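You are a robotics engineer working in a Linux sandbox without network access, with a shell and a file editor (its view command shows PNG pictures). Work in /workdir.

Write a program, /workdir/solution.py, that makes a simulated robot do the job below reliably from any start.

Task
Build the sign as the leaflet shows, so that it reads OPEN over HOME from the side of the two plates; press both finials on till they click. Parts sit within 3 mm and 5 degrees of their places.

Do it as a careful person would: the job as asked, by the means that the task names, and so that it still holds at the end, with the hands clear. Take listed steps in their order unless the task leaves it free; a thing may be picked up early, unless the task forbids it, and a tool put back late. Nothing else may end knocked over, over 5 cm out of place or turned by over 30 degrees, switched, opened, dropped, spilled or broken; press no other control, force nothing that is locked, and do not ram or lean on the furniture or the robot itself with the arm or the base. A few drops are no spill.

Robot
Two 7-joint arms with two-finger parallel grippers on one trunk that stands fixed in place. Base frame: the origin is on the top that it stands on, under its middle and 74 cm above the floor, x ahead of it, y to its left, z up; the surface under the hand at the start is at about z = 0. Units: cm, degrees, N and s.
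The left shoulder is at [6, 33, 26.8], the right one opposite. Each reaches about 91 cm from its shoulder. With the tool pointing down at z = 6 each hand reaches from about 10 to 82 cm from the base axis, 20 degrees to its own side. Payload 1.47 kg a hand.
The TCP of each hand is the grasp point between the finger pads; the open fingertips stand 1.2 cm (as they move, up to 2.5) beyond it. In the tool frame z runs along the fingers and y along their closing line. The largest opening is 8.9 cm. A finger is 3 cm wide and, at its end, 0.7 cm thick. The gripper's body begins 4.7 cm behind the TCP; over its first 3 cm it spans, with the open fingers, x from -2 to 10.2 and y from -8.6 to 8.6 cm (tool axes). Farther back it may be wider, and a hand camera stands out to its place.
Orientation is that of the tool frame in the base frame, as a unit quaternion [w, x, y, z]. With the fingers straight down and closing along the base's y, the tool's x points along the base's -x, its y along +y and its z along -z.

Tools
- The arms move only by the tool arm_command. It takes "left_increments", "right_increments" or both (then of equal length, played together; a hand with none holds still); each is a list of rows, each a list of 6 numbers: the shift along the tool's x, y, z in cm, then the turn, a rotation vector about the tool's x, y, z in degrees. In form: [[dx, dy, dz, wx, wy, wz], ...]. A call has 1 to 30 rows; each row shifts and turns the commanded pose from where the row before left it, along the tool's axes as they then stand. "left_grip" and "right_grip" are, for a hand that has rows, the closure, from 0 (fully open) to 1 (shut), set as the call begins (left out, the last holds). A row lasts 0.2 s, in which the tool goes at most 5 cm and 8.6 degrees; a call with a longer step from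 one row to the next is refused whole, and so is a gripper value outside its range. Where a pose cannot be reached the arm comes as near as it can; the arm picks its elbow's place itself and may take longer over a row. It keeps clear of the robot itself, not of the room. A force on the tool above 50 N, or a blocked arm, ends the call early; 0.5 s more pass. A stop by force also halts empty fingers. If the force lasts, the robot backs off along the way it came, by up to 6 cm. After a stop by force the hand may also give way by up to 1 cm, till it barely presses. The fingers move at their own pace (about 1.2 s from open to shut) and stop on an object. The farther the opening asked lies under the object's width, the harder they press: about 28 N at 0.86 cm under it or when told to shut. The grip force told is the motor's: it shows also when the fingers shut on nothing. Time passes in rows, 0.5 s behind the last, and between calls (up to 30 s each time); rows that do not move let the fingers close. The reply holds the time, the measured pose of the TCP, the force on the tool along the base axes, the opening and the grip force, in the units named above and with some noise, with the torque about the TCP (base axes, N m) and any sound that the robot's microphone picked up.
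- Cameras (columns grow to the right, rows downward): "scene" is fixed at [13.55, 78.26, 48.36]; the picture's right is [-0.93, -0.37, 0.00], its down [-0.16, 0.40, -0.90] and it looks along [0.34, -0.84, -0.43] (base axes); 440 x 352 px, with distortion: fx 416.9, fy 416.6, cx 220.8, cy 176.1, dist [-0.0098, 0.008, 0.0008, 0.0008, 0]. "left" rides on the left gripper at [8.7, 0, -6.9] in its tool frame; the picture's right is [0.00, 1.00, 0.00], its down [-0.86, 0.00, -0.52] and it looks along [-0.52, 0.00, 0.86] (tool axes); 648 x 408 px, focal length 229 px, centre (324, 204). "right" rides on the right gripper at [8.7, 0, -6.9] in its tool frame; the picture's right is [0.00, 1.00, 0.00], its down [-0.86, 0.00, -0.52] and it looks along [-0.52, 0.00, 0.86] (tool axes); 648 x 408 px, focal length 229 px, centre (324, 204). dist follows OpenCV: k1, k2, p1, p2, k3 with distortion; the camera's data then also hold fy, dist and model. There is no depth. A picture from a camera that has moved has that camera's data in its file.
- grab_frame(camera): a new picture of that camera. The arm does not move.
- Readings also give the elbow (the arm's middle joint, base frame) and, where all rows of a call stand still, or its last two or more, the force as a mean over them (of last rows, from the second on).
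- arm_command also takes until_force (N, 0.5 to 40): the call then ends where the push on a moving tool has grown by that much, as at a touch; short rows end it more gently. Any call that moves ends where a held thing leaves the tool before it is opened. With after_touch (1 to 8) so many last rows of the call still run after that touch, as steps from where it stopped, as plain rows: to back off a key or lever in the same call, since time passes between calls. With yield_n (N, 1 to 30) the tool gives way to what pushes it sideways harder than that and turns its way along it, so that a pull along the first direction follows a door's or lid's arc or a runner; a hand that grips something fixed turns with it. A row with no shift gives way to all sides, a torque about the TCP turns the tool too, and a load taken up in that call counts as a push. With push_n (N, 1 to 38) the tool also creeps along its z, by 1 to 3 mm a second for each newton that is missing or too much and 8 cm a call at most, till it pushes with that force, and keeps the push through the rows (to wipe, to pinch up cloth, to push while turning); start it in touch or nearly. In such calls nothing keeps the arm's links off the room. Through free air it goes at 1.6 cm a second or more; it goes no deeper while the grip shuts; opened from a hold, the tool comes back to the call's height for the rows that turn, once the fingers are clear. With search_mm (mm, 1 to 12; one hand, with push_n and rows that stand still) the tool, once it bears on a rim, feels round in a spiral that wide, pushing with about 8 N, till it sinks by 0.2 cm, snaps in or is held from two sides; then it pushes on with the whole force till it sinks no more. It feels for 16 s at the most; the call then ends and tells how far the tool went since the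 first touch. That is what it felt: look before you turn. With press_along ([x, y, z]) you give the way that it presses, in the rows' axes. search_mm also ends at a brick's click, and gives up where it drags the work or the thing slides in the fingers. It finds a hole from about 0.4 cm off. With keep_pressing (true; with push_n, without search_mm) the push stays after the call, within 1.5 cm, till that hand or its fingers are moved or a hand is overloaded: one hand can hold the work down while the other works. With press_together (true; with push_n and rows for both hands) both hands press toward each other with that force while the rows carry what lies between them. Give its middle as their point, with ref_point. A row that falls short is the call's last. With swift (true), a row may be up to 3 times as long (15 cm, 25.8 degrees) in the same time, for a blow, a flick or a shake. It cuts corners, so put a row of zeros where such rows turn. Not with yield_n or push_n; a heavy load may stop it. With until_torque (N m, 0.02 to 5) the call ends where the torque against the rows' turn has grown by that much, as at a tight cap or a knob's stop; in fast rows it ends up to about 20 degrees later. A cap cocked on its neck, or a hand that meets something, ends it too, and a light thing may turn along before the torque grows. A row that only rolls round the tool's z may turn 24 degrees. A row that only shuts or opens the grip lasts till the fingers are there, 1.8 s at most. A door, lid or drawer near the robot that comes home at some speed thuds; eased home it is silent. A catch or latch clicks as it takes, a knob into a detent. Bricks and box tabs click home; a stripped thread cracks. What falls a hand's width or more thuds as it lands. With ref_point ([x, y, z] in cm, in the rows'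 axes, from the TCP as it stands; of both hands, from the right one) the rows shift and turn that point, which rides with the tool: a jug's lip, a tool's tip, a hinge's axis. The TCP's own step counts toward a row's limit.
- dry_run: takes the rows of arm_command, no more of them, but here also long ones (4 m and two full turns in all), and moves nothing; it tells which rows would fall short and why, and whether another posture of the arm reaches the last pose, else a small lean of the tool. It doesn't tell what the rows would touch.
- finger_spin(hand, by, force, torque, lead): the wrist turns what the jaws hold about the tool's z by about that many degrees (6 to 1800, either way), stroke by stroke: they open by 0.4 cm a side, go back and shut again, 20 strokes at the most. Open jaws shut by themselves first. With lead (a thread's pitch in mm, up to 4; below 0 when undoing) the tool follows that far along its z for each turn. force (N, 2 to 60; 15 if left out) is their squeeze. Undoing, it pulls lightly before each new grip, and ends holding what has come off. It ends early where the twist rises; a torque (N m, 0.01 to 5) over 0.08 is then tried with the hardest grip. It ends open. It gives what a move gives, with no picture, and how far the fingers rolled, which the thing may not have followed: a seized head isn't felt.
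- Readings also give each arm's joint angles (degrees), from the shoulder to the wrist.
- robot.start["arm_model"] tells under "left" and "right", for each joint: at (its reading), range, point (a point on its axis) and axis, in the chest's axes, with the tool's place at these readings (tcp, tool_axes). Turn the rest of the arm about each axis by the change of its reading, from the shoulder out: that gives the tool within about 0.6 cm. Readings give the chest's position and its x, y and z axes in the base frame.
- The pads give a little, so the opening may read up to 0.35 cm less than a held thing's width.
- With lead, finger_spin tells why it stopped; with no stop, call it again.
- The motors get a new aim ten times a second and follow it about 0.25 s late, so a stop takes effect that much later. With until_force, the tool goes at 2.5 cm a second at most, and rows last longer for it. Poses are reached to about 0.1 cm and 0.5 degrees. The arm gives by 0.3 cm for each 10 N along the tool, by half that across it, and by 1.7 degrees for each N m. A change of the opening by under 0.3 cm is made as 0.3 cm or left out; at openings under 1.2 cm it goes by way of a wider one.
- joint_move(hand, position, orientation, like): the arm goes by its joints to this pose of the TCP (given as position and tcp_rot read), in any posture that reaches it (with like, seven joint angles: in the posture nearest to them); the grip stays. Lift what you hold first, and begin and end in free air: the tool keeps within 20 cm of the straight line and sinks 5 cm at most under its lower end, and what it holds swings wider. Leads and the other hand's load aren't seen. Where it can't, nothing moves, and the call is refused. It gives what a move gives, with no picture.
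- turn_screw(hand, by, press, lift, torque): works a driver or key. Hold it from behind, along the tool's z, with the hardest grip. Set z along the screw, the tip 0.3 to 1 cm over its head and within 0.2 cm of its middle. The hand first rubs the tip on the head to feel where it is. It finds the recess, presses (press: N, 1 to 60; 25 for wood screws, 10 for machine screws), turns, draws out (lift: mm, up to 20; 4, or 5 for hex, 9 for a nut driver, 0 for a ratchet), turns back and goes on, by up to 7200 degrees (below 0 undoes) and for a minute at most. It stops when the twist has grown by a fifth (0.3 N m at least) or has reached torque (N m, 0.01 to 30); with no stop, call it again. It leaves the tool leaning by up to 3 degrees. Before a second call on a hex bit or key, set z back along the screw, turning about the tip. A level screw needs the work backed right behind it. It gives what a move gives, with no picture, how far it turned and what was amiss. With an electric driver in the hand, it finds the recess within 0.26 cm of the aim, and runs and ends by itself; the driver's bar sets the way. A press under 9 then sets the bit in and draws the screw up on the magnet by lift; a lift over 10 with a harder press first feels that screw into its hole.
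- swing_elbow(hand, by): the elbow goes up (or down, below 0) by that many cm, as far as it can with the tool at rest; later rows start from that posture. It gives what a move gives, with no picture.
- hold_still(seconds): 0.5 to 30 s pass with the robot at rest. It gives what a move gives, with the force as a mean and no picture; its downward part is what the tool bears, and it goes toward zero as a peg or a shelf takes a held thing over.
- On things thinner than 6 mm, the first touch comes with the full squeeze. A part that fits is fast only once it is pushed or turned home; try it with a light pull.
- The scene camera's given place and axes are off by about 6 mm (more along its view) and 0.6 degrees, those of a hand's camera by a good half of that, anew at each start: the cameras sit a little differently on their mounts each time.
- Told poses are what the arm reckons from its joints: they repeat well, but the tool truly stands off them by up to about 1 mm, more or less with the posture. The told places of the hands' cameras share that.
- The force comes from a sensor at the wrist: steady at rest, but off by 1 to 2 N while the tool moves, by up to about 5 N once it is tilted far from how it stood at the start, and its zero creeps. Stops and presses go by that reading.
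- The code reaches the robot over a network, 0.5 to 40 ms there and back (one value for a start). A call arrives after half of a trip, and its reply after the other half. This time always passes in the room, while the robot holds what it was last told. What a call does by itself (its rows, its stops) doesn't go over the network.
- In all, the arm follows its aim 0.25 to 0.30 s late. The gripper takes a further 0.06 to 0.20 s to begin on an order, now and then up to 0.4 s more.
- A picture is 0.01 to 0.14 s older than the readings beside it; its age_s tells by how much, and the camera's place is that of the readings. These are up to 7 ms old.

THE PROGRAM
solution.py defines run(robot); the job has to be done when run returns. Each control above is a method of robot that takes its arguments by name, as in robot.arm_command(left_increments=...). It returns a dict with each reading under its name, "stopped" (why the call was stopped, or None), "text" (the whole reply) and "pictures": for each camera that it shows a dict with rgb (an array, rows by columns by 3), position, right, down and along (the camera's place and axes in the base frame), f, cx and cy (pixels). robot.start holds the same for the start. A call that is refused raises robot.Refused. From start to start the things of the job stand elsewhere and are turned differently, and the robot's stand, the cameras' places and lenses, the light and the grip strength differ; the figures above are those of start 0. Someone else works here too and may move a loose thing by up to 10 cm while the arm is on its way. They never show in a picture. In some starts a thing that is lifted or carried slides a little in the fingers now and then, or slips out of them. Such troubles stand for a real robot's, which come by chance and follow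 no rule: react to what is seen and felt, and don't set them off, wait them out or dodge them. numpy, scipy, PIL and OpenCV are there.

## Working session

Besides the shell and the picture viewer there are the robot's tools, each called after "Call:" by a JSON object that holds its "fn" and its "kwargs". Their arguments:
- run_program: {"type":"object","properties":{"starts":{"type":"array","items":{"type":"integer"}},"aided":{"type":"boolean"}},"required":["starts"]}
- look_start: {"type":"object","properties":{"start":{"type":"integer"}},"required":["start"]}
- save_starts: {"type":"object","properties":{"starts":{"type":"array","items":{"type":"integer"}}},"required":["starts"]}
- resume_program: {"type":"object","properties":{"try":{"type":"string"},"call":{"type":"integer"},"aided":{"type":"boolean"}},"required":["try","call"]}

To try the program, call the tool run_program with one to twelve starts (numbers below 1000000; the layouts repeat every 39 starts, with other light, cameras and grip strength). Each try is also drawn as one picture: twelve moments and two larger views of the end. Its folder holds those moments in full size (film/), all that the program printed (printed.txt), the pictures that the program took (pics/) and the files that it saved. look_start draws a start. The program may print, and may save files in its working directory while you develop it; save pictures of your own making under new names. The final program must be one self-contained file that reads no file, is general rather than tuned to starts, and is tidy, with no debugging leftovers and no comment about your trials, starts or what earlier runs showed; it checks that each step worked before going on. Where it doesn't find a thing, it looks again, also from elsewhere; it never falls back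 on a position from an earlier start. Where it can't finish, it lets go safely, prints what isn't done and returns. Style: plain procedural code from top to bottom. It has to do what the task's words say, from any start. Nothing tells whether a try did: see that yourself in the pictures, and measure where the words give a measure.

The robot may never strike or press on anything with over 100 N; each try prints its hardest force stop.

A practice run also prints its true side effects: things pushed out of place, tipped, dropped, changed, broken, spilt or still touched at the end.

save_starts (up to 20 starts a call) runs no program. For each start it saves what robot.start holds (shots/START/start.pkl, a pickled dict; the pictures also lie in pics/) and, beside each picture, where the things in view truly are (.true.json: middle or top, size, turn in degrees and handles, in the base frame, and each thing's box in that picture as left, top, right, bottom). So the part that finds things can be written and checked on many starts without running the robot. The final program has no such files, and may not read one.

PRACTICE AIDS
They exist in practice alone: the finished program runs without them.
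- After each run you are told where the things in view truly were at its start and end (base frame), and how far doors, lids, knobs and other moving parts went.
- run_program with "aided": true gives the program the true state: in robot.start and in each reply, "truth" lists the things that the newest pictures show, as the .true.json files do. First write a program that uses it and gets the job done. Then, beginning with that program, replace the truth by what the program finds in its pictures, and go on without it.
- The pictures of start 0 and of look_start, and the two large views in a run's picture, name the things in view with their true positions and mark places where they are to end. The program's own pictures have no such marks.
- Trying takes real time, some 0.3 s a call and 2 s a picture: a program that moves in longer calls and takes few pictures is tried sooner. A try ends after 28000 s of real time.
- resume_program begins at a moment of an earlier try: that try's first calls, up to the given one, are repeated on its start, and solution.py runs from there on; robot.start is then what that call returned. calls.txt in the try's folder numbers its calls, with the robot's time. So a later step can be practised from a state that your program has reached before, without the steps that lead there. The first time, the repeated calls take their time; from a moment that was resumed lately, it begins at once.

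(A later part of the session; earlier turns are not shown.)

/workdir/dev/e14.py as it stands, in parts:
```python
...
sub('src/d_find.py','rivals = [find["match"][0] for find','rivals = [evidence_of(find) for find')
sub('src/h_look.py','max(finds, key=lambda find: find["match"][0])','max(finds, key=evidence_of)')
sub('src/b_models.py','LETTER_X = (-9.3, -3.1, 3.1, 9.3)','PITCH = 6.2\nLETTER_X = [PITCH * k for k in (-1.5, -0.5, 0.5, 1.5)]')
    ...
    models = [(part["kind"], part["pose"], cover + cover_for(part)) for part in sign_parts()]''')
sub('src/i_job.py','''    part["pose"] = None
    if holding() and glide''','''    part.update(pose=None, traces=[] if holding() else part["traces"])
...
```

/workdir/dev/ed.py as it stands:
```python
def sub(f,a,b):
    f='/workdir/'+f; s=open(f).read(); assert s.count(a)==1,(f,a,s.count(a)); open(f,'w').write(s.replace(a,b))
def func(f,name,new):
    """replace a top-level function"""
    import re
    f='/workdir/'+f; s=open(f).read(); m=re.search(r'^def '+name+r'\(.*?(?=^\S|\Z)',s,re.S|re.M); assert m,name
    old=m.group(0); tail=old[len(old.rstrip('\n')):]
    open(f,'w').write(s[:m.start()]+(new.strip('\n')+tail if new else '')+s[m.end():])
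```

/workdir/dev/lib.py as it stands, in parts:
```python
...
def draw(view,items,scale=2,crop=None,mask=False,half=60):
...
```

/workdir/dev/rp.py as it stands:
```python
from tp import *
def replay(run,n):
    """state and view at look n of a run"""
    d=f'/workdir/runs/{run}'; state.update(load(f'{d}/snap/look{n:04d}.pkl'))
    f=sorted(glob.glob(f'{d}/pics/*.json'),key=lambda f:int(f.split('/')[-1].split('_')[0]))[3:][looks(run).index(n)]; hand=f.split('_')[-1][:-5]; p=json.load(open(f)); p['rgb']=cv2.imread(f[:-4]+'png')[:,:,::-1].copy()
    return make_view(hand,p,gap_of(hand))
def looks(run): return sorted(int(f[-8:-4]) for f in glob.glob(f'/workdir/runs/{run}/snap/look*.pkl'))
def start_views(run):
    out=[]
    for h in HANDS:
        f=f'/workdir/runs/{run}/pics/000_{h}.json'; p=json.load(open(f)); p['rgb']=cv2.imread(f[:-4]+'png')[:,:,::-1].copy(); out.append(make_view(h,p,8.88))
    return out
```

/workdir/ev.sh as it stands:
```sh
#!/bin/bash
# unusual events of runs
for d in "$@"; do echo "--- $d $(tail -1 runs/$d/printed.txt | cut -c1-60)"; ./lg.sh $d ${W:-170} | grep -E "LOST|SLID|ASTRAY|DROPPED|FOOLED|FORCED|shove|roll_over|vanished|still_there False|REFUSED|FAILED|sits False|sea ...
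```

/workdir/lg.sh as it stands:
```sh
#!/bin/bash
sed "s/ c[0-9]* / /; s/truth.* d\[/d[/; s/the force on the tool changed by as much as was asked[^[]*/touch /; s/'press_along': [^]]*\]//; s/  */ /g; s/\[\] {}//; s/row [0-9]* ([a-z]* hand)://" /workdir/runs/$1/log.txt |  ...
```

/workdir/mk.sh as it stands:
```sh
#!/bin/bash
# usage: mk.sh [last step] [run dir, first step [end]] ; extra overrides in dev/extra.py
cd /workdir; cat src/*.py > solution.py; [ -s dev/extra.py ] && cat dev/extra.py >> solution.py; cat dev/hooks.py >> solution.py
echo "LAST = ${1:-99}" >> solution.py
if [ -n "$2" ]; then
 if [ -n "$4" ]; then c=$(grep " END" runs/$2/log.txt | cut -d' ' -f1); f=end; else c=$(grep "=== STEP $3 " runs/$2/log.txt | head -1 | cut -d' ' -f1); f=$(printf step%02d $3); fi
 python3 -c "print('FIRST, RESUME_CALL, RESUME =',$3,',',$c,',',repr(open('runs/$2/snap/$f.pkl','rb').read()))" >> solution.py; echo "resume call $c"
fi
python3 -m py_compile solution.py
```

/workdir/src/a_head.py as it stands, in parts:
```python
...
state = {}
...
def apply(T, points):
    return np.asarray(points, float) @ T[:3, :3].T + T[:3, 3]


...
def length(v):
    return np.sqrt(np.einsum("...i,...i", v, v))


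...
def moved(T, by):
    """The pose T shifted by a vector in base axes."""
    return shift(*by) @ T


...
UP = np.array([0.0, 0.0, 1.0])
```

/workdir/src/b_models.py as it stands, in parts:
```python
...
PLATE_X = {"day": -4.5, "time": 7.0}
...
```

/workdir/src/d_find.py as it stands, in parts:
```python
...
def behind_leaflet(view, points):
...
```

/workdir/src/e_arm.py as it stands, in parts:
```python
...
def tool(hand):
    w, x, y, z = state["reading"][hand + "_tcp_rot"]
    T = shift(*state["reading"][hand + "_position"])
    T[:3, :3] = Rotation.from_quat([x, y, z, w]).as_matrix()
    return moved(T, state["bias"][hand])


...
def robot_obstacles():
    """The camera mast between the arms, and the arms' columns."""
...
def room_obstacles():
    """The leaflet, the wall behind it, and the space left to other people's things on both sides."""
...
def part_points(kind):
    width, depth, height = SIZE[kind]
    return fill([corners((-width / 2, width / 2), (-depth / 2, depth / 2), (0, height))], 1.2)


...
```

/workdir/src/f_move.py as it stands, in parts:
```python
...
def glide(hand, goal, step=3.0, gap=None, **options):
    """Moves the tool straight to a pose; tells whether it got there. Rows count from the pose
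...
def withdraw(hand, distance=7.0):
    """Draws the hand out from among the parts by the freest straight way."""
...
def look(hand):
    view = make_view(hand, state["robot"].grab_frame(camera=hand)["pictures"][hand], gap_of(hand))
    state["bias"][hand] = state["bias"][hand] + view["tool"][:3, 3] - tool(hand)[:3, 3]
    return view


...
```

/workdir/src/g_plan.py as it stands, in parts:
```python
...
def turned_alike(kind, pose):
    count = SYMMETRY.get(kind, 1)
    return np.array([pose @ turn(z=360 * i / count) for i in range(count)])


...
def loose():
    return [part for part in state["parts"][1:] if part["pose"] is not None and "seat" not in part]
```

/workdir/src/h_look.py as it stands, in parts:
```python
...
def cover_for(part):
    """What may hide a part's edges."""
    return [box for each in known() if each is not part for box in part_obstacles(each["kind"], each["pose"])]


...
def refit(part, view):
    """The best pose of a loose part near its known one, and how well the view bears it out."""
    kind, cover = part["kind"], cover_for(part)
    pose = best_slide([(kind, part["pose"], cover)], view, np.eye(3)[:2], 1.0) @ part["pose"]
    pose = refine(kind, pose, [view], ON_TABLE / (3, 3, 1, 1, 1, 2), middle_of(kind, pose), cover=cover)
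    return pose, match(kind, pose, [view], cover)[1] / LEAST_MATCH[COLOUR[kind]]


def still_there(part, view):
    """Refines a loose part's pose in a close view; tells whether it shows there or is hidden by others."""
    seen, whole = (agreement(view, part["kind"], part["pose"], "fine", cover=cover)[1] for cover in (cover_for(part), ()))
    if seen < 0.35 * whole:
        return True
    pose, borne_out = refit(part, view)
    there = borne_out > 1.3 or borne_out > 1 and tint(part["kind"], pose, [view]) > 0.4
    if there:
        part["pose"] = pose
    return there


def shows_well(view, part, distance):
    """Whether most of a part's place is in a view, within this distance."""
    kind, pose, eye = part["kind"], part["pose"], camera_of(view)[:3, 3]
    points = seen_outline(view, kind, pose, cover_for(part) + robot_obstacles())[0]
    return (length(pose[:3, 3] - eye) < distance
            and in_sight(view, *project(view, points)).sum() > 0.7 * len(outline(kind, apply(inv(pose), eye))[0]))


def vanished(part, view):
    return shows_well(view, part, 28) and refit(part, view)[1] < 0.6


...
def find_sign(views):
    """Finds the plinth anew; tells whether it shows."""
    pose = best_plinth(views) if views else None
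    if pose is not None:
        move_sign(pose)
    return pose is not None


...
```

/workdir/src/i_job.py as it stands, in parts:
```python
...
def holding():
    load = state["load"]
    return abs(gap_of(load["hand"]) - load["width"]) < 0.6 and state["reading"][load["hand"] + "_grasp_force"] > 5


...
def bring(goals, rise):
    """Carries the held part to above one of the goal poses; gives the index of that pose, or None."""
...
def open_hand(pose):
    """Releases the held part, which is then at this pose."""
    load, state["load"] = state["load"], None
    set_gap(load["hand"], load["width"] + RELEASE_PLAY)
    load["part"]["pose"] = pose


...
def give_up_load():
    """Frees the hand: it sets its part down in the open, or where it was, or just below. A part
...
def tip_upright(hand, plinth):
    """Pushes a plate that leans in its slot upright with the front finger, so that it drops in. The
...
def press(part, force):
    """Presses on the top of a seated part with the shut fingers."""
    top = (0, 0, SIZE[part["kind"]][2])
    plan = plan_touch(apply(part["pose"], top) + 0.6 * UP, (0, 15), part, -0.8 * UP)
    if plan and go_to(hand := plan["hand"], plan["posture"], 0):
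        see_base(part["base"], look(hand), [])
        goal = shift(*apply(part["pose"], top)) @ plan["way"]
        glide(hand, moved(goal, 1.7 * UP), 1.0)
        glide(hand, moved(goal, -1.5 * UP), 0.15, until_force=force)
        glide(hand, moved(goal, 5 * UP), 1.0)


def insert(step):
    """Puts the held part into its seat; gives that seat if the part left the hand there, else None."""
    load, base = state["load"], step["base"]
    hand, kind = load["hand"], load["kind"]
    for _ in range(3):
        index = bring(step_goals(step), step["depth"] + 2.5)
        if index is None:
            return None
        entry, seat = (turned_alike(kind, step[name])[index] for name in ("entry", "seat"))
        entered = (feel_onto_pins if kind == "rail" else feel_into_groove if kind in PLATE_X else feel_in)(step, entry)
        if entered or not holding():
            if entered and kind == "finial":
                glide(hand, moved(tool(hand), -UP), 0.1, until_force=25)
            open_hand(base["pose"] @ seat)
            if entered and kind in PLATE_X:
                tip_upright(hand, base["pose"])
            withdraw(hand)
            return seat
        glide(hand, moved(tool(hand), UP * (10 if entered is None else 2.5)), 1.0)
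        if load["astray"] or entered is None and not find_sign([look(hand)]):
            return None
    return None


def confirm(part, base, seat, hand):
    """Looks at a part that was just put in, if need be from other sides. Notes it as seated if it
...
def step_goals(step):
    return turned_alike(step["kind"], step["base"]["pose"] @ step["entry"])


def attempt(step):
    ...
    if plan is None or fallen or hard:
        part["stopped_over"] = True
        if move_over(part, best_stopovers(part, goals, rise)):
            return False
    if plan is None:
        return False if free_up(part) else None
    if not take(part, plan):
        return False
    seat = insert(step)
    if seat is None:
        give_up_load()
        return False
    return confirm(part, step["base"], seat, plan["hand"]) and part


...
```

```bash
cd /workdir && X="vanished E|sits False zz" W=150 ./ev.sh 035_start{83,84,86,87,88,89,90,91,92} | cut -c1-150; grep -h refit runs/035_start{83,84,88,89,90,91,92}/log.txt | awk '{k[$5]=k[$5]" "$6} END{for(i in k) print i,k[i]}'
```

```text
--- 035_start83 {} The sign is built.
27 t37 find_sign True
165 t287 REFUSED joint_move it found no way there; nothing moved
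--- 035_start84 {} The sign is built.
28 t38 find_sign True
--- 035_start86 {} Not done: finial, O, P, E, N, day, time
29 t41 find_sign True
29 t41 locate 14v m0 H[19.6 35.1 0. ]0.54/93 O[24.2 28.2 -0. ]0.65/71 M[34.2 24.1 0. ]0.64/116 E[46. 29.5 0. ]0.61/61 O MISSING P[35.9 38.4 0. ]0.64/2
81 t155 see_held 0.61 moved [-0.27 0.02 0.22][-0. -0.1 0.1] SLID d[0.22 0.44 0.16] yaw 80.0 tilt 0
191 t312 REFUSED joint_move it found no way there; nothing moved
337 t510 press finial None
--- 035_start87 {} Not done: finial, finial, O, P, E, N, day, time
28 t42 find_sign True
273 t463 press finial None
--- 035_start88 {} The sign is built.
28 t44 find_sign True
31 t83 REFUSED joint_move it found no way there; nothing moved
82 t157 see_held 0.73 moved [0.1 0. 0.25][-0. -0.1 0. ] SLID d[-0.09 0.07 0.02] yaw 94.0 tilt 1
193 t332 still_there False post 0.06 [ 51.05 -33.22 0.9 ] d[-5.35 0.63 0. ] yaw -17.0 tilt 90
220 t373 see_held 0.85 moved [ 0.19 -0.01 0.21][-0. 0. 0.1] SLID d[0.06 0.17 0.06] yaw 94.0 tilt 0
281 t488 move_over finial True
308 t530 sits False finial 0.38 [ 0.01 -0.01 -0.03][0.3 0.2 0. ] d[0.07 0.1 0.1 ] yaw -11.0 tilt 0
332 t574 move_over finial True
405 t678 see_held 0.55 moved [-0.15 -0. 0.45][ 0. -0.3 -0. ] SLID d[0.26 0.31 0.44] yaw 43.0 tilt 0
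414 t689 feel_in False
501 t815 see_held 0.65 moved [ 0.23 -0. -0. ][ 0. 2.6 -0. ] SLID d[ 0.12 0.09 -0.06] yaw -86.0 tilt 20
508 t827 feel_into_groove False
--- 035_start89 {} The sign is built.
27 t41 find_sign True
203 t363 move_over post True
302 t540 move_over finial True
--- 035_start90 {} The sign is built.
27 t42 find_sign True
137 t256 see_held 0.61 moved [-0.25 0.01 0.8 ][-0. -0.3 0. ] SLID d[-0.04 -0.22 0.38] yaw -103.0 tilt 1
146 t267 feel_in False
186 t324 move_over post False
210 t386 move_over time True
210 t386 clear_round post True
311 t545 move_over finial True
--- 035_start91 {} The sign is built.
27 t41 find_sign True
66 t135 holding LOST O gap 0.0 at [17.91 6.25 14.22]
84 t180 give_up_load None
130 t265 see_held 0.79 moved [-0.28 0. 0.77][-0. -3.8 0. ] SLID d[-0.01 -0.01 -0.09] yaw -90.0 tilt 3
199 t397 move_over post True
356 t674 move_over finial True
391 t751 still_there False O 0.24 [18.82 7.87 0.95] d[-3.02 0.32 -0.04] yaw -63.0 tilt 92
405 t777 locate 4v m0 O MISSING
408 t799 move_over O True
--- 035_start92 {} The sign is built.
27 t41 find_sign True
161 t296 still_there False post 0.03 [ 53.06 -35.84 0.9 ] d[-8.4 -2.53 -0. ] yaw 107.0 tilt 90
190 t355 move_over post True
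336 t601 move_over finial True
504 t866 move_over day True
N  1.66 1.79 1.37 1.46 1.93 2.27 1.62
finial  1.69 1.71 1.97 1.97 1.51 1.88 1.41 1.94 1.95 1.93 1.93 1.88 1.44 1.92
O  2.20 1.83 2.06 1.70 2.25 2.21 2.30 2.26 2.32 1.66 2.09 1.27 2.24 1.99
P  1.69 1.54 1.49 1.54 1.47 1.55 1.57
day  2.03 2.12 1.62 1.97 1.99 1.96 1.73
E  2.03 1.66 2.11 1.50 1.89 1.38 2.02 1.49 2.33 1.74 2.09 1.79 2.01 1.58
rail  1.58 1.65 1.86 1.72 1.72 1.81 1.72
H  2.01 1.97 1.92 2.10 2.08 1.88 1.92
time  1.84 1.99 1.63 1.66 1.60 1.92 1.54
post  1.82 1.87 1.79 1.82 1.96 2.03 1.92 1.96 2.02 1.88 1.95 2.04 1.98 1.98
M  1.98 1.87 1.81 1.98 2.07 1.76 1.76
```

```bash
cd /workdir && cat > dev/fin.py <<'E'
# last hand-camera picture of runs, turned upright
import glob,cv2,numpy as np,sys
ims=[]
for R in sys.argv[1:]:
    f=sorted(glob.glob(f'/workdir/runs/{R}/pics/*.png'),key=lambda f:int(f.split('/')[-1].split('_')[0]))[-1]
    im=cv2.imread(f)[::-1,::-1][140:,110:540].copy(); cv2.putText(im,R.split('/')[-1],(4,16),0,0.5,(0,255,255),1); ims.append(im)
while len(ims)%3: ims.append(ims[0]*0)
cv2.imwrite('/workdir/view/p.png',np.concatenate([np.concatenate(ims[i:i+3],1) for i in range(0,len(ims),3)],0))
E
python3 dev/fin.py 035_start{83,84,88,89,90,91,92,86,87}
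```

```text
(no output)
```

View /workdir/view/p.png

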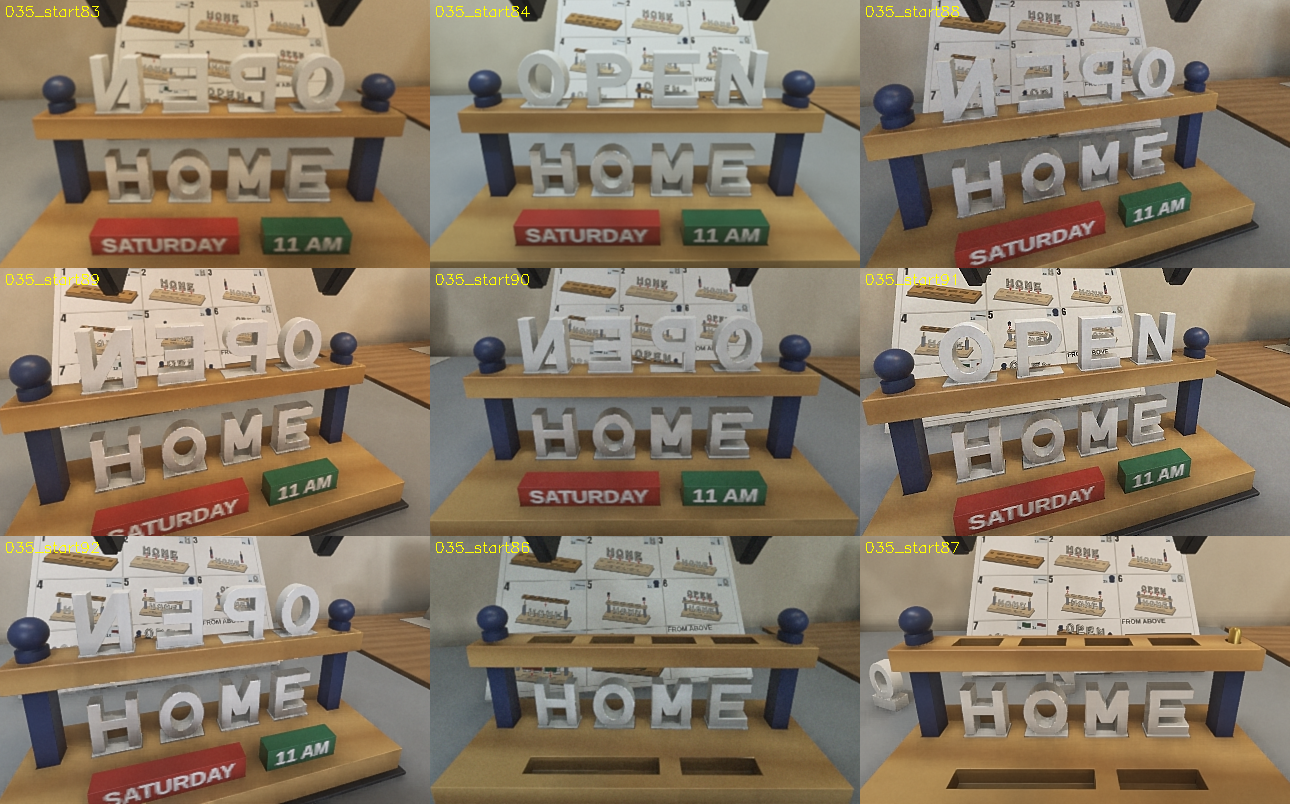

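```bash
cd /workdir/dev && python3 - <<'E'
from ed import *
func('src/i_job.py','insert','''
def insert(step):
    """Puts the held part into its seat; tells whether it left the hand there."""
    load, base = state["load"], step["base"]
    hand, kind = load["hand"], load["kind"]
    for _ in range(3):
        index = bring(step_goals(step), step["depth"] + 2.5)
        if index is None:
            return False
        feel = feel_onto_pins if kind == "rail" else feel_into_groove if kind in PLATE_X else feel_in
        entered = feel(step, turned_alike(kind, step["entry"])[index])
        if entered or not holding():
            if entered and kind == "finial":
                glide(hand, moved(tool(hand), -2 * UP), 0.1, until_force=24)
            open_hand(base["pose"] @ step["seat"])
            if entered and kind in PLATE_X:
                tip_upright(hand, base["pose"])
            withdraw(hand)
            return True
        glide(hand, moved(tool(hand), UP * (10 if entered is None else 2.5)), 1.0)
        if load["astray"] or entered is None and not find_sign([look(hand)]):
            return False
    return False
''')
sub('src/i_job.py','''    seat = insert(step)
    if seat is None:
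        give_up_load()
        return False
    return confirm(part, step["base"], seat, plan["hand"]) and part''','''    if not insert(step):
        give_up_load()
        return False
    return confirm(part, step["base"], step["seat"], plan["hand"]) and part''')
sub('src/i_job.py','''        glide(hand, moved(goal, 1.7 * UP), 1.0)
        glide(hand, moved(goal, -1.5 * UP), 0.15, until_force=force)
        glide(hand, moved(goal, 5 * UP), 1.0)''','''        glide(hand, moved(goal, UP), 1.0)
        glide(hand, moved(goal, -3.3 * UP), 0.15, until_force=force)
        glide(hand, moved(goal, 7 * UP), 1.0)''')
sub('src/i_job.py','''"""Presses on the top of a seated part with the shut fingers."""''','''"""Presses on the top of a seated part with the shut fingers. The stroke is long as the arm gives."""''')
sub('src/h_look.py','''def still_there(part, view):''','''def false_alarms(part):
    """How often a part was missed where it has turned out to be."""
    return sum(length(spot - part["pose"][:3, 3]) < 1 for spot in part["traces"])


def still_there(part, view):''')
sub('src/h_look.py','''        part["pose"] = pose
    return there
''','''        part["pose"] = pose
    return there or false_alarms(part) > 1
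''')
sub('src/h_look.py','return shows_well(view, part, 28) and refit','return not false_alarms(part) and shows_well(view, part, 28) and refit')
E
cat > t67.py <<'E'
from rp import *
v=replay('035_start85',132)
p=[p for p in loose() if p['kind']=='E' and p['pose'][0,3]>60][0]
print(shows_well(v,p,28),refit(p,v)[1],behind_leaflet(v,apply(p['pose'],part_points('E'))).mean())
cv2.imwrite('/workdir/view/p.png',draw(v,[('E',p['pose'])],2))
E
python3 t67.py
```

```text
True 0.4809351685210068 0.925
```

View /workdir/view/p.png

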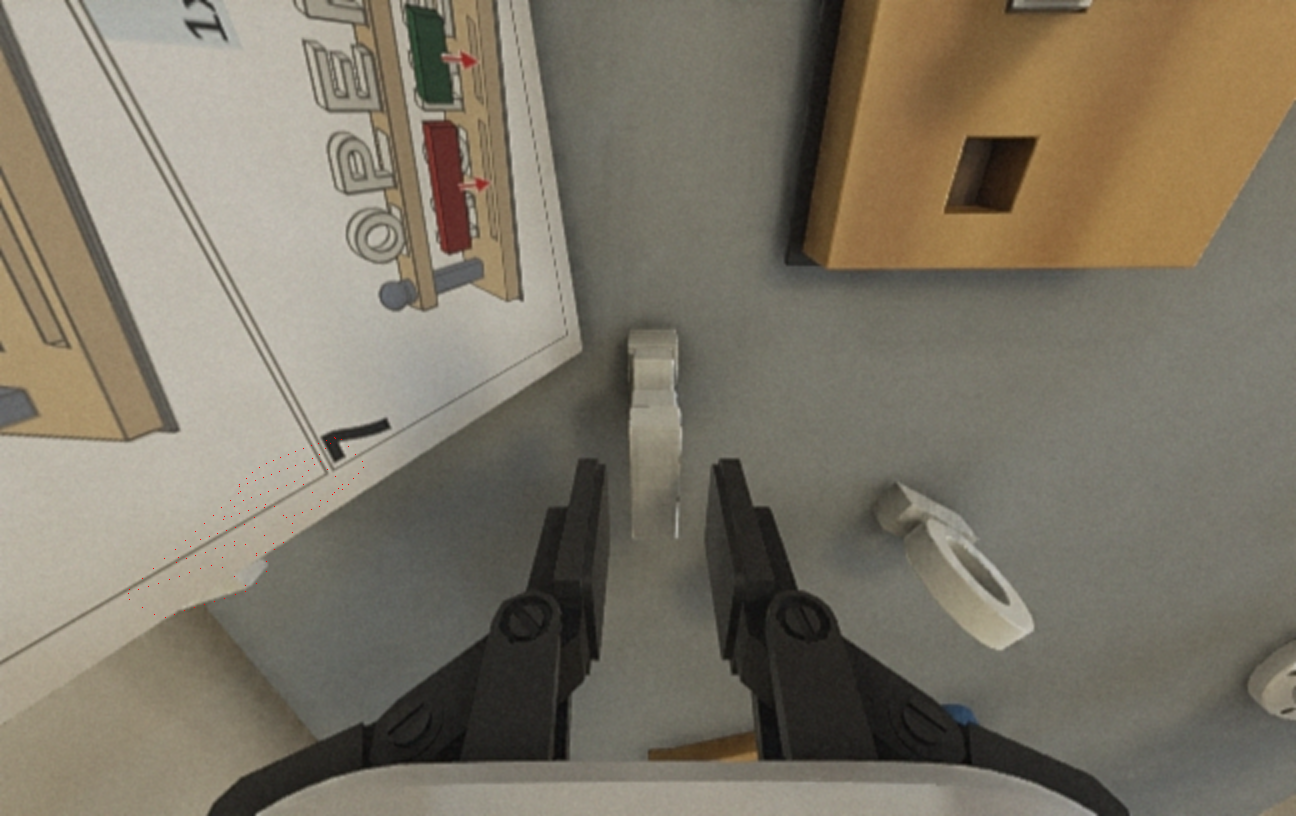

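```bash
cd /workdir/dev && python3 - <<'E'
from ed import *
sub('src/h_look.py','cover_for(part) + robot_obstacles())[0]','cover_for(part) + robot_obstacles() + room_obstacles()[:1])[0]')
E
python3 t67.py; cd .. && ./mk.sh
```

```text
False 0.4809351685210068 0.925
```

Call:
{"fn": "run_program", "kwargs": {"starts": [85,86,87,93,94,95,96,97,98,99], "aided": true}}

```text
start 85: the program ran to its end; ended at 754 s after 481 calls; force stops 0; side effects: none; picture: runs/036_start85/film.png
truly, at the start (base frame, cm): sign plinth middle [39.9, -11.1, 1.5], turned -92.0 degrees; letter rail middle [21.3, -9.1, 1.1], turned -90.0 degrees; block letter middle [29.9, 17.2, 3.4], turned 0.0 degrees; block letter middle [38.5, 19.1, 3.4], turned -32.0 degrees; block letter middle [27.1, 11.0, 3.4], turned 139.0 degrees; block letter middle [51.3, 11.3, 3.4], turned -92.0 degrees; block letter middle [26.6, 26.5, 3.4], turned 75.0 degrees; block letter middle [46.7, 21.7, 3.4], turned -71.0 degrees; block letter middle [67.3, 15.2, 3.4], turned -160.0 degrees; block letter middle [8.4, 7.7, 3.4], turned 101.0 degrees; sign post middle [40.0, -38.5, 0.9], turned 90.0 degrees; sign post middle [47.3, -38.3, 0.9], turned 79.0 degrees; day plate middle [34.4, -37.0, 1.8], turned 96.0 degrees; time plate middle [19.1, -40.3, 1.8], turned -169.0 degrees; ball finial middle [57.1, -37.4, 1.3], turned -112.0 degrees; ball finial middle [50.6, -21.6, 1.3], turned 106.0 degrees
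truly, at the end (base frame, cm): sign plinth middle [39.9, -11.1, 1.5], turned -92.0 degrees; letter rail middle [41.5, -11.1, 11.9], turned -92.0 degrees; block letter middle [41.7, -1.8, 4.8], turned -92.0 degrees; block letter middle [41.7, -1.8, 14.8], turned 88.0 degrees; block letter middle [41.4, -14.2, 4.8], turned -92.0 degrees; block letter middle [41.2, -20.4, 4.8], turned -92.0 degrees; block letter middle [41.5, -8.0, 4.8], turned 88.0 degrees; block letter middle [41.6, -8.0, 14.8], turned -92.0 degrees; block letter middle [41.3, -14.2, 14.8], turned -92.0 degrees; block letter middle [41.2, -20.4, 14.8], turned -92.0 degrees; sign post middle [41.0, -26.1, 7.9], turned 88.0 degrees; sign post middle [41.9, 3.9, 7.9], turned -2.0 degrees; day plate middle [36.4, -6.5, 3.2], turned -92.0 degrees; time plate middle [36.0, -17.9, 3.2], turned -92.0 degrees; ball finial middle [41.0, -26.1, 14.8], turned -32.0 degrees; ball finial middle [41.9, 3.9, 14.8], turned 58.0 degrees
{} The sign is built.

start 86: the program ran to its end; ended at 816 s after 558 calls; force stops 0; side effects: none; picture: runs/036_start86/film.png
truly, at the start (base frame, cm): sign plinth middle [43.8, 0.2, 1.5], turned -100.0 degrees; letter rail middle [23.7, -1.2, 1.1], turned -91.0 degrees; block letter middle [19.6, 35.1, 3.4], turned -74.0 degrees; block letter middle [19.7, 47.9, 3.4], turned -127.0 degrees; block letter middle [34.2, 24.2, 3.4], turned 130.0 degrees; block letter middle [7.8, 23.9, 3.4], turned -74.0 degrees; block letter middle [24.2, 28.3, 3.4], turned -12.0 degrees; block letter middle [35.9, 38.5, 3.4], turned -116.0 degrees; block letter middle [45.9, 29.5, 3.4], turned 8.0 degrees; block letter middle [45.9, 38.0, 3.4], turned -62.0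 degrees; sign post middle [41.8, -28.3, 0.9], turned 97.0 degrees; sign post middle [50.9, -28.1, 0.9], turned 85.0 degrees; day plate middle [30.2, -29.9, 1.8], turned -96.0 degrees; time plate middle [10.7, -16.7, 1.8], turned 170.0 degrees; ball finial middle [65.0, -33.0, 1.3], turned -126.0 degrees; ball finial middle [24.4, -21.8, 1.3], turned -128.0 degrees
truly, at the end (base frame, cm): sign plinth middle [43.8, 0.2, 1.5], turned -100.0 degrees; letter rail middle [45.4, -0.2, 11.9], turned -100.0 degrees; block letter middle [47.0, 9.1, 4.8], turned 80.0 degrees; block letter middle [47.0, 9.0, 14.8], turned 80.0 degrees; block letter middle [44.8, -3.1, 4.8], turned 80.0 degrees; block letter middle [44.9, -3.2, 14.8], turned -100.0 degrees; block letter middle [45.9, 2.9, 4.8], turned 80.0 degrees; block letter middle [46.0, 2.9, 14.8], turned -100.0 degrees; block letter middle [43.7, -9.3, 4.8], turned -100.0 degrees; block letter middle [43.8, -9.4, 14.8], turned -100.0 degrees; sign post middle [42.7, -14.9, 7.9], turned -10.0 degrees; sign post middle [48.0, 14.6, 7.9], turned -10.0 degrees; day plate middle [41.1, 5.2, 3.2], turned -100.0 degrees; time plate middle [39.0, -6.1, 3.2], turned -100.0 degrees; ball finial middle [42.7, -14.9, 14.8], turned -40.0 degrees; ball finial middle [48.0, 14.6, 14.8], turned 5.0 degrees
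{} The sign is built.

start 87: the program ran to its end; ended at 1118 s after 632 calls; force stops 0; side effects: none; picture: runs/036_start87/film.png
truly, at the start (base frame, cm): sign plinth middle [38.8, -3.2, 1.5], turned -92.0 degrees; letter rail middle [16.7, 5.9, 1.1], turned 71.0 degrees; block letter middle [37.8, 19.5, 3.4], turned 141.0 degrees; block letter middle [40.6, 36.6, 3.4], turned 52.0 degrees; block letter middle [59.9, 26.2, 3.4], turned 39.0 degrees; block letter middle [38.1, 28.3, 3.4], turned -152.0 degrees; block letter middle [48.8, 22.7, 3.4], turned 70.0 degrees; block letter middle [45.1, 29.8, 3.4], turned -6.0 degrees; block letter middle [31.9, 26.8, 3.4], turned 12.0 degrees; block letter middle [51.2, -1.1, 3.4], turned -85.0 degrees; sign post middle [34.5, -30.8, 0.9], turned 91.0 degrees; sign post middle [44.5, -31.0, 0.9], turned 119.0 degrees; day plate middle [24.2, -21.9, 1.8], turned -176.0 degrees; time plate middle [17.1, -27.6, 1.8], turned 150.0 degrees; ball finial middle [61.4, -32.7, 1.3], turned -156.0 degrees; ball finial middle [55.8, -33.0, 1.3], turned -18.0 degrees
truly, at the end (base frame, cm): sign plinth middle [38.8, -3.2, 1.5], turned -92.0 degrees; letter rail middle [40.5, -3.4, 11.9], turned 88.0 degrees; block letter middle [40.7, 6.1, 4.8], turned -92.0 degrees; block letter middle [40.5, -0.1, 4.8], turned 88.0 degrees; block letter middle [40.3, -6.3, 4.8], turned -92.0 degrees; block letter middle [40.4, -6.5, 14.8], turned -92.0 degrees; block letter middle [40.8, 5.9, 14.8], turned -92.0 degrees; block letter middle [40.6, -0.3, 14.8], turned -92.0 degrees; block letter middle [40.1, -12.6, 4.8], turned -92.0 degrees; block letter middle [40.2, -12.7, 14.8], turned -92.0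 degrees; sign post middle [40.0, -18.3, 7.9], turned 88.0 degrees; sign post middle [40.9, 11.7, 7.9], turned -2.0 degrees; day plate middle [35.3, 1.5, 3.2], turned -92.0 degrees; time plate middle [35.0, -10.1, 3.2], turned 88.0 degrees; ball finial middle [40.0, -18.3, 14.8], turned -48.0 degrees; ball finial middle [40.9, 11.7, 14.8], turned 157.0 degrees
{} The sign is built.

start 93: the program ran to its end; ended at 1113 s after 616 calls; force stops 0; side effects: none; picture: runs/036_start93/film.png
truly, at the start (base frame, cm): sign plinth middle [40.7, -4.3, 1.5], turned -89.0 degrees; letter rail middle [17.5, -9.6, 1.1], turned -94.0 degrees; block letter middle [21.3, 32.1, 3.4], turned -28.0 degrees; block letter middle [50.3, 36.1, 3.4], turned -39.0 degrees; block letter middle [39.1, 34.7, 3.4], turned 59.0 degrees; block letter middle [54.7, 30.2, 3.4], turned -158.0 degrees; block letter middle [47.8, 23.2, 3.4], turned -79.0 degrees; block letter middle [25.3, 16.7, 3.4], turned -74.0 degrees; block letter middle [51.8, 9.9, 3.4], turned -102.0 degrees; block letter middle [41.6, 21.0, 3.4], turned -14.0 degrees; sign post middle [35.1, -30.8, 0.9], turned 96.0 degrees; sign post middle [42.6, -37.7, 0.9], turned 81.0 degrees; day plate middle [26.4, -20.9, 1.8], turned 127.0 degrees; time plate middle [51.2, -20.7, 1.8], turned 115.0 degrees; ball finial middle [62.1, -33.3, 1.3], turned -56.0 degrees; ball finial middle [50.7, -34.7, 1.3], turned 149.0 degrees
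truly, at the end (base frame, cm): sign plinth middle [40.7, -4.3, 1.5], turned -89.0 degrees; letter rail middle [42.4, -4.3, 11.9], turned 91.0 degrees; block letter middle [42.2, 5.0, 4.8], turned -89.0 degrees; block letter middle [42.2, 5.0, 14.8], turned 91.0 degrees; block letter middle [42.4, -7.4, 4.8], turned -89.0 degrees; block letter middle [42.4, -7.4, 14.8], turned -89.0 degrees; block letter middle [42.3, -1.2, 4.8], turned 91.0 degrees; block letter middle [42.3, -1.2, 14.8], turned -89.0 degrees; block letter middle [42.5, -13.7, 4.8], turned -89.0 degrees; block letter middle [42.6, -13.6, 14.8], turned -89.0 degrees; sign post middle [42.1, 10.7, 7.9], turned 91.0 degrees; sign post middle [42.6, -19.3, 7.9], turned 91.0 degrees; day plate middle [37.1, 0.1, 3.2], turned 91.0 degrees; time plate middle [37.3, -11.4, 3.2], turned -89.0 degrees; ball finial middle [42.6, -19.3, 14.8], turned -14.0 degrees; ball finial middle [42.1, 10.7, 14.8], turned 153.0 degrees
{} The sign is built.

start 94: the program ran to its end; ended at 783 s after 516 calls; force stops 0; side effects: none; picture: runs/036_start94/film.png
truly, at the start (base frame, cm): sign plinth middle [38.1, -0.8, 1.5], turned -91.0 degrees; letter rail middle [25.0, 2.1, 1.1], turned -83.0 degrees; block letter middle [27.2, 23.7, 3.4], turned -70.0 degrees; block letter middle [22.9, 39.3, 3.4], turned 122.0 degrees; block letter middle [27.2, 30.3, 3.4], turned -155.0 degrees; block letter middle [38.8, 31.1, 3.4], turned 52.0 degrees; block letter middle [50.3, 24.5, 3.4], turned 35.0 degrees; block letter middle [49.8, 30.5, 3.4], turned -38.0 degrees; sign post middle [40.1, -34.5, 0.9], turned 90.0 degrees; sign post middle [47.5, -33.1, 0.9], turned 68.0 degrees; day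 plate middle [31.9, -24.3, 1.8], turned -10.0 degrees; time plate middle [27.0, -31.7, 1.8], turned 135.0 degrees; ball finial middle [49.1, -14.0, 1.3], turned -41.0 degrees; ball finial middle [65.3, -36.5, 1.3], turned 11.0 degrees; round bulb middle [31.0, 45.5, 3.8], turned -90.0 degrees; sign leaflet middle [64.1, -9.4, 13.3], turned -94.0 degrees
truly, at the end (base frame, cm): sign plinth middle [38.1, -0.8, 1.5], turned -91.0 degrees; letter rail middle [39.8, -0.7, 11.9], turned -91.0 degrees; block letter middle [39.8, 8.5, 4.8], turned 89.0 degrees; block letter middle [39.7, 2.4, 4.8], turned -91.0 degrees; block letter middle [39.6, -3.8, 4.8], turned -91.0 degrees; block letter middle [39.8, -3.9, 14.8], turned -91.0 degrees; block letter middle [39.9, 8.6, 14.8], turned -91.0 degrees; block letter middle [39.8, 2.3, 14.8], turned -91.0 degrees; block letter middle [39.6, -10.0, 4.8], turned -91.0 degrees; block letter middle [39.6, -10.0, 14.8], turned -91.0 degrees; sign post middle [39.5, -15.8, 7.9], turned 89.0 degrees; sign post middle [39.8, 14.2, 7.9], turned 0.0 degrees; day plate middle [34.5, 3.8, 3.2], turned 89.0 degrees; time plate middle [34.4, -7.7, 3.2], turned -91.0 degrees; ball finial middle [39.8, 14.2, 14.8], turned 30.0 degrees; ball finial middle [39.5, -15.8, 14.8], turned -45.0 degrees
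{} The sign is built.

start 95: the program ran to its end; ended at 864 s after 505 calls; force stops 0; side effects: none; picture: runs/036_start95/film.png
truly, at the start (base frame, cm): sign plinth middle [38.5, -5.4, 1.5], turned -88.0 degrees; letter rail middle [27.1, -5.9, 1.1], turned -89.0 degrees; block letter middle [65.5, 25.4, 3.4], turned -107.0 degrees; block letter middle [49.6, 9.9, 3.4], turned -85.0 degrees; block letter middle [42.6, 19.7, 3.4], turned -46.0 degrees; block letter middle [31.6, 32.7, 3.4], turned -14.0 degrees; block letter middle [39.1, 37.0, 3.4], turned 97.0 degrees; block letter middle [47.0, 29.5, 3.4], turned -53.0 degrees; block letter middle [31.6, 18.1, 3.4], turned 91.0 degrees; block letter middle [18.9, 8.7, 3.4], turned -105.0 degrees; sign post middle [49.7, -24.6, 0.9], turned 90.0 degrees; sign post middle [40.0, -32.2, 0.9], turned 81.0 degrees; day plate middle [10.9, -5.1, 1.8], turned 55.0 degrees; time plate middle [23.5, -36.0, 1.8], turned 175.0 degrees; ball finial middle [50.0, 0.1, 1.3], turned 149.0 degrees; ball finial middle [65.2, -36.2, 1.3], turned 61.0 degrees
truly, at the end (base frame, cm): sign plinth middle [38.5, -5.4, 1.5], turned -88.0 degrees; letter rail middle [40.1, -5.4, 11.9], turned -88.0 degrees; block letter middle [39.8, 4.0, 4.8], turned -88.0 degrees; block letter middle [39.8, 3.9, 14.8], turned -88.0 degrees; block letter middle [40.2, -8.4, 4.8], turned -88.0 degrees; block letter middle [40.4, -14.7, 4.8], turned -88.0 degrees; block letter middle [40.0, -2.2, 4.8], turned -88.0 degrees; block letter middle [40.0, -2.2, 14.8], turned -88.0 degrees; block letter middle [40.3, -8.5, 14.8], turned -88.0 degrees; block letter middle [40.5, -14.6, 14.8], turned -88.0 degrees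; sign post middle [39.6, 9.6, 7.9], turned -178.0 degrees; sign post middle [40.6, -20.3, 7.9], turned 92.0 degrees; day plate middle [34.7, -1.0, 3.2], turned 92.0 degrees; time plate middle [35.1, -12.5, 3.2], turned -88.0 degrees; ball finial middle [40.6, -20.3, 14.8], turned -58.0 degrees; ball finial middle [39.6, 9.6, 14.8], turned -179.0 degrees
{} The sign is built.

start 96: the program ran to its end; ended at 1187 s after 707 calls; force stops 0; side effects: none; picture: runs/036_start96/film.png
truly, at the start (base frame, cm): sign plinth middle [39.0, -3.0, 1.5], turned -90.0 degrees; letter rail middle [16.9, -16.0, 1.1], turned 95.0 degrees; block letter middle [11.0, 21.1, 3.4], turned -76.0 degrees; block letter middle [25.6, -2.6, 3.4], turned -90.0 degrees; block letter middle [26.3, 9.1, 3.4], turned -6.0 degrees; block letter middle [28.7, 17.0, 3.4], turned -162.0 degrees; block letter middle [50.6, 25.9, 3.4], turned 100.0 degrees; block letter middle [29.2, 26.2, 3.4], turned -106.0 degrees; block letter middle [49.1, 1.0, 3.4], turned -96.0 degrees; block letter middle [39.4, 33.0, 3.4], turned 59.0 degrees; sign post middle [35.6, -29.6, 0.9], turned 86.0 degrees; sign post middle [42.9, -32.7, 0.9], turned 107.0 degrees; day plate middle [20.5, -36.2, 1.8], turned 4.0 degrees; time plate middle [26.6, -10.9, 1.8], turned -147.0 degrees; ball finial middle [52.3, -31.6, 1.3], turned 104.0 degrees; ball finial middle [50.5, -26.2, 1.3], turned -46.0 degrees
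truly, at the end (base frame, cm): sign plinth middle [39.0, -3.0, 1.5], turned -90.0 degrees; letter rail middle [40.6, -2.9, 11.9], turned 90.0 degrees; block letter middle [40.6, 6.4, 4.8], turned -90.0 degrees; block letter middle [40.6, 0.2, 4.8], turned -90.0 degrees; block letter middle [40.6, -6.0, 4.8], turned 90.0 degrees; block letter middle [40.6, -12.3, 4.8], turned -90.0 degrees; block letter middle [40.6, 6.4, 14.8], turned -90.0 degrees; block letter middle [40.6, 0.2, 14.8], turned -90.0 degrees; block letter middle [40.7, -6.0, 14.8], turned -90.0 degrees; block letter middle [40.7, -12.2, 14.8], turned -90.0 degrees; sign post middle [40.6, 12.0, 7.9], turned 0.0 degrees; sign post middle [40.6, -18.0, 7.9], turned -180.0 degrees; day plate middle [35.4, 1.5, 3.2], turned 90.0 degrees; time plate middle [35.4, -10.0, 3.2], turned 90.0 degrees; ball finial middle [40.6, -18.0, 14.8], turned -15.0 degrees; ball finial middle [40.6, 12.0, 14.8], turned -172.0 degrees
{} The sign is built.

start 97: the program ran to its end; ended at 955 s after 561 calls; force stops 0; side effects: none; picture: runs/036_start97/film.png
truly, at the start (base frame, cm): sign plinth middle [36.9, -25.3, 1.5], turned -93.0 degrees; letter rail middle [20.9, -27.7, 1.1], turned 84.0 degrees; block letter middle [27.7, 2.0, 3.4], turned 119.0 degrees; block letter middle [34.7, -1.1, 3.4], turned -164.0 degrees; block letter middle [14.2, 16.6, 3.4], turned -179.0 degrees; block letter middle [10.4, 11.4, 3.4], turned 31.0 degrees; block letter middle [40.9, 20.8, 3.4], turned 4.0 degrees; block letter middle [48.1, 4.3, 3.4], turned -169.0 degrees; block letter middle [10.2, -6.2, 3.4], turned 127.0 degrees; block letter middle [18.1, -6.1, 3.4], turned -169.0 degrees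; sign post middle [42.2, -53.1, 0.9], turned 90.0 degrees; sign post middle [50.1, -51.5, 0.9], turned 97.0 degrees; day plate middle [32.4, -49.4, 1.8], turned -143.0 degrees; ball finial middle [50.6, -40.9, 1.3], turned 112.0 degrees; ball finial middle [48.5, -30.6, 1.3], turned -120.0 degrees; sign leaflet middle [64.6, -20.1, 13.3], turned -89.0 degrees
truly, at the end (base frame, cm): sign plinth middle [36.9, -25.3, 1.5], turned -93.0 degrees; letter rail middle [38.7, -25.4, 11.9], turned 87.0 degrees; block letter middle [39.0, -16.1, 4.8], turned 88.0 degrees; block letter middle [38.7, -22.3, 4.8], turned 87.0 degrees; block letter middle [38.4, -28.5, 4.8], turned -93.0 degrees; block letter middle [38.1, -34.7, 4.8], turned -93.0 degrees; block letter middle [39.1, -16.1, 14.8], turned 87.0 degrees; block letter middle [38.8, -22.3, 14.8], turned -93.0 degrees; block letter middle [38.5, -28.5, 14.8], turned -93.0 degrees; block letter middle [38.2, -34.6, 14.8], turned -93.0 degrees; sign post middle [37.9, -40.4, 7.9], turned 177.0 degrees; sign post middle [39.3, -10.4, 7.9], turned -93.0 degrees; day plate middle [33.5, -20.6, 3.2], turned 87.0 degrees; time plate middle [33.0, -32.1, 3.2], turned -93.0 degrees; ball finial middle [39.3, -10.4, 14.8], turned 43.0 degrees; ball finial middle [37.9, -40.4, 14.8], turned -33.0 degrees
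{} The sign is built.

start 98: the program ran to its end; ended at 758 s after 482 calls; force stops 0; side effects: none; picture: runs/036_start98/film.png
truly, at the start (base frame, cm): sign plinth middle [39.8, -33.3, 1.5], turned -88.0 degrees; letter rail middle [19.7, -31.7, 1.1], turned -73.0 degrees; block letter middle [50.7, -25.9, 3.4], turned -137.0 degrees; block letter middle [27.1, -11.0, 3.4], turned 108.0 degrees; block letter middle [28.8, 8.7, 3.4], turned -163.0 degrees; block letter middle [45.0, -10.3, 3.4], turned 86.0 degrees; block letter middle [38.7, -10.0, 3.4], turned 102.0 degrees; block letter middle [13.1, -11.5, 3.4], turned -139.0 degrees; block letter middle [60.3, -1.1, 3.4], turned 45.0 degrees; block letter middle [36.0, 1.7, 3.4], turned -2.0 degrees; sign post middle [50.9, -56.6, 0.9], turned 84.0 degrees; sign post middle [44.5, -64.4, 0.9], turned 80.0 degrees; day plate middle [8.0, -59.6, 1.8], turned 26.0 degrees; time plate middle [29.9, -56.8, 1.8], turned -122.0 degrees; ball finial middle [51.2, -33.9, 1.3], turned 162.0 degrees; ball finial middle [23.1, -60.1, 1.3], turned -173.0 degrees
truly, at the end (base frame, cm): sign plinth middle [39.8, -33.3, 1.5], turned -88.0 degrees; letter rail middle [41.5, -33.3, 11.9], turned -88.0 degrees; block letter middle [41.1, -24.0, 4.8], turned 92.0 degrees; block letter middle [41.1, -23.9, 14.8], turned -88.0 degrees; block letter middle [41.6, -36.4, 14.8], turned -87.0 degrees; block letter middle [41.3, -30.2, 4.8], turned -88.0 degrees; block letter middle [41.4, -30.1, 14.8], turned -87.0 degrees; block letter middle [41.8, -42.6, 4.8], turned -88.0 degrees; block letter middle [41.9, -42.5, 14.8], turned -88.0 degrees; sign post middle [40.8, -18.3, 7.9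], turned -88.0 degrees; sign post middle [42.0, -48.3, 7.9], turned 92.0 degrees; day plate middle [36.0, -29.0, 3.2], turned -88.0 degrees; time plate middle [36.5, -40.5, 3.2], turned -88.0 degrees; ball finial middle [42.1, -48.3, 14.8], turned -13.0 degrees; ball finial middle [40.8, -18.3, 14.8], turned 31.0 degrees; lamp foot middle [37.0, 48.5, 8.1], turned -90.0 degrees
{} The sign is built.

start 99: the program ran to its end; ended at 818 s after 508 calls; force stops 0; side effects: none; picture: runs/036_start99/film.png
truly, at the start (base frame, cm): sign plinth middle [39.0, -43.0, 1.5], turned -90.0 degrees; letter rail middle [16.3, -58.3, 1.1], turned 94.0 degrees; block letter middle [50.4, -19.2, 3.4], turned 12.0 degrees; block letter middle [38.6, -21.7, 3.4], turned 4.0 degrees; block letter middle [11.4, -3.0, 3.4], turned -78.0 degrees; block letter middle [26.3, -16.7, 3.4], turned -145.0 degrees; block letter middle [12.0, -19.7, 3.4], turned 62.0 degrees; block letter middle [18.8, -9.3, 3.4], turned -57.0 degrees; block letter middle [60.8, -14.7, 3.4], turned -127.0 degrees; block letter middle [43.6, -12.6, 3.4], turned 164.0 degrees; sign post middle [40.6, -70.5, 0.9], turned 94.0 degrees; sign post middle [49.0, -73.2, 0.9], turned 91.0 degrees; day plate middle [27.3, -52.7, 1.8], turned -117.0 degrees; time plate middle [22.4, -70.4, 1.8], turned -74.0 degrees; ball finial middle [27.9, -69.0, 1.3], turned 27.0 degrees; ball finial middle [48.8, -44.9, 1.3], turned 55.0 degrees
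truly, at the end (base frame, cm): sign plinth middle [39.0, -43.0, 1.5], turned -90.0 degrees; letter rail middle [40.6, -43.0, 11.9], turned -90.0 degrees; block letter middle [40.6, -33.7, 4.8], turned 90.0 degrees; block letter middle [40.6, -39.9, 4.8], turned 90.0 degrees; block letter middle [40.6, -46.1, 4.8], turned -90.0 degrees; block letter middle [40.6, -52.3, 4.8], turned -90.0 degrees; block letter middle [40.6, -33.8, 14.8], turned -90.0 degrees; block letter middle [40.6, -40.0, 14.8], turned -90.0 degrees; block letter middle [40.7, -46.1, 14.8], turned -90.0 degrees; block letter middle [40.7, -52.3, 14.8], turned -90.0 degrees; sign post middle [40.6, -58.0, 7.9], turned 180.0 degrees; sign post middle [40.6, -28.0, 7.9], turned -90.0 degrees; day plate middle [35.4, -38.5, 3.2], turned -90.0 degrees; time plate middle [35.4, -50.0, 3.2], turned -90.0 degrees; ball finial middle [40.6, -28.0, 14.8], turned 45.0 degrees; ball finial middle [40.6, -58.0, 14.8], turned -165.0 degrees
{} The sign is built.
```

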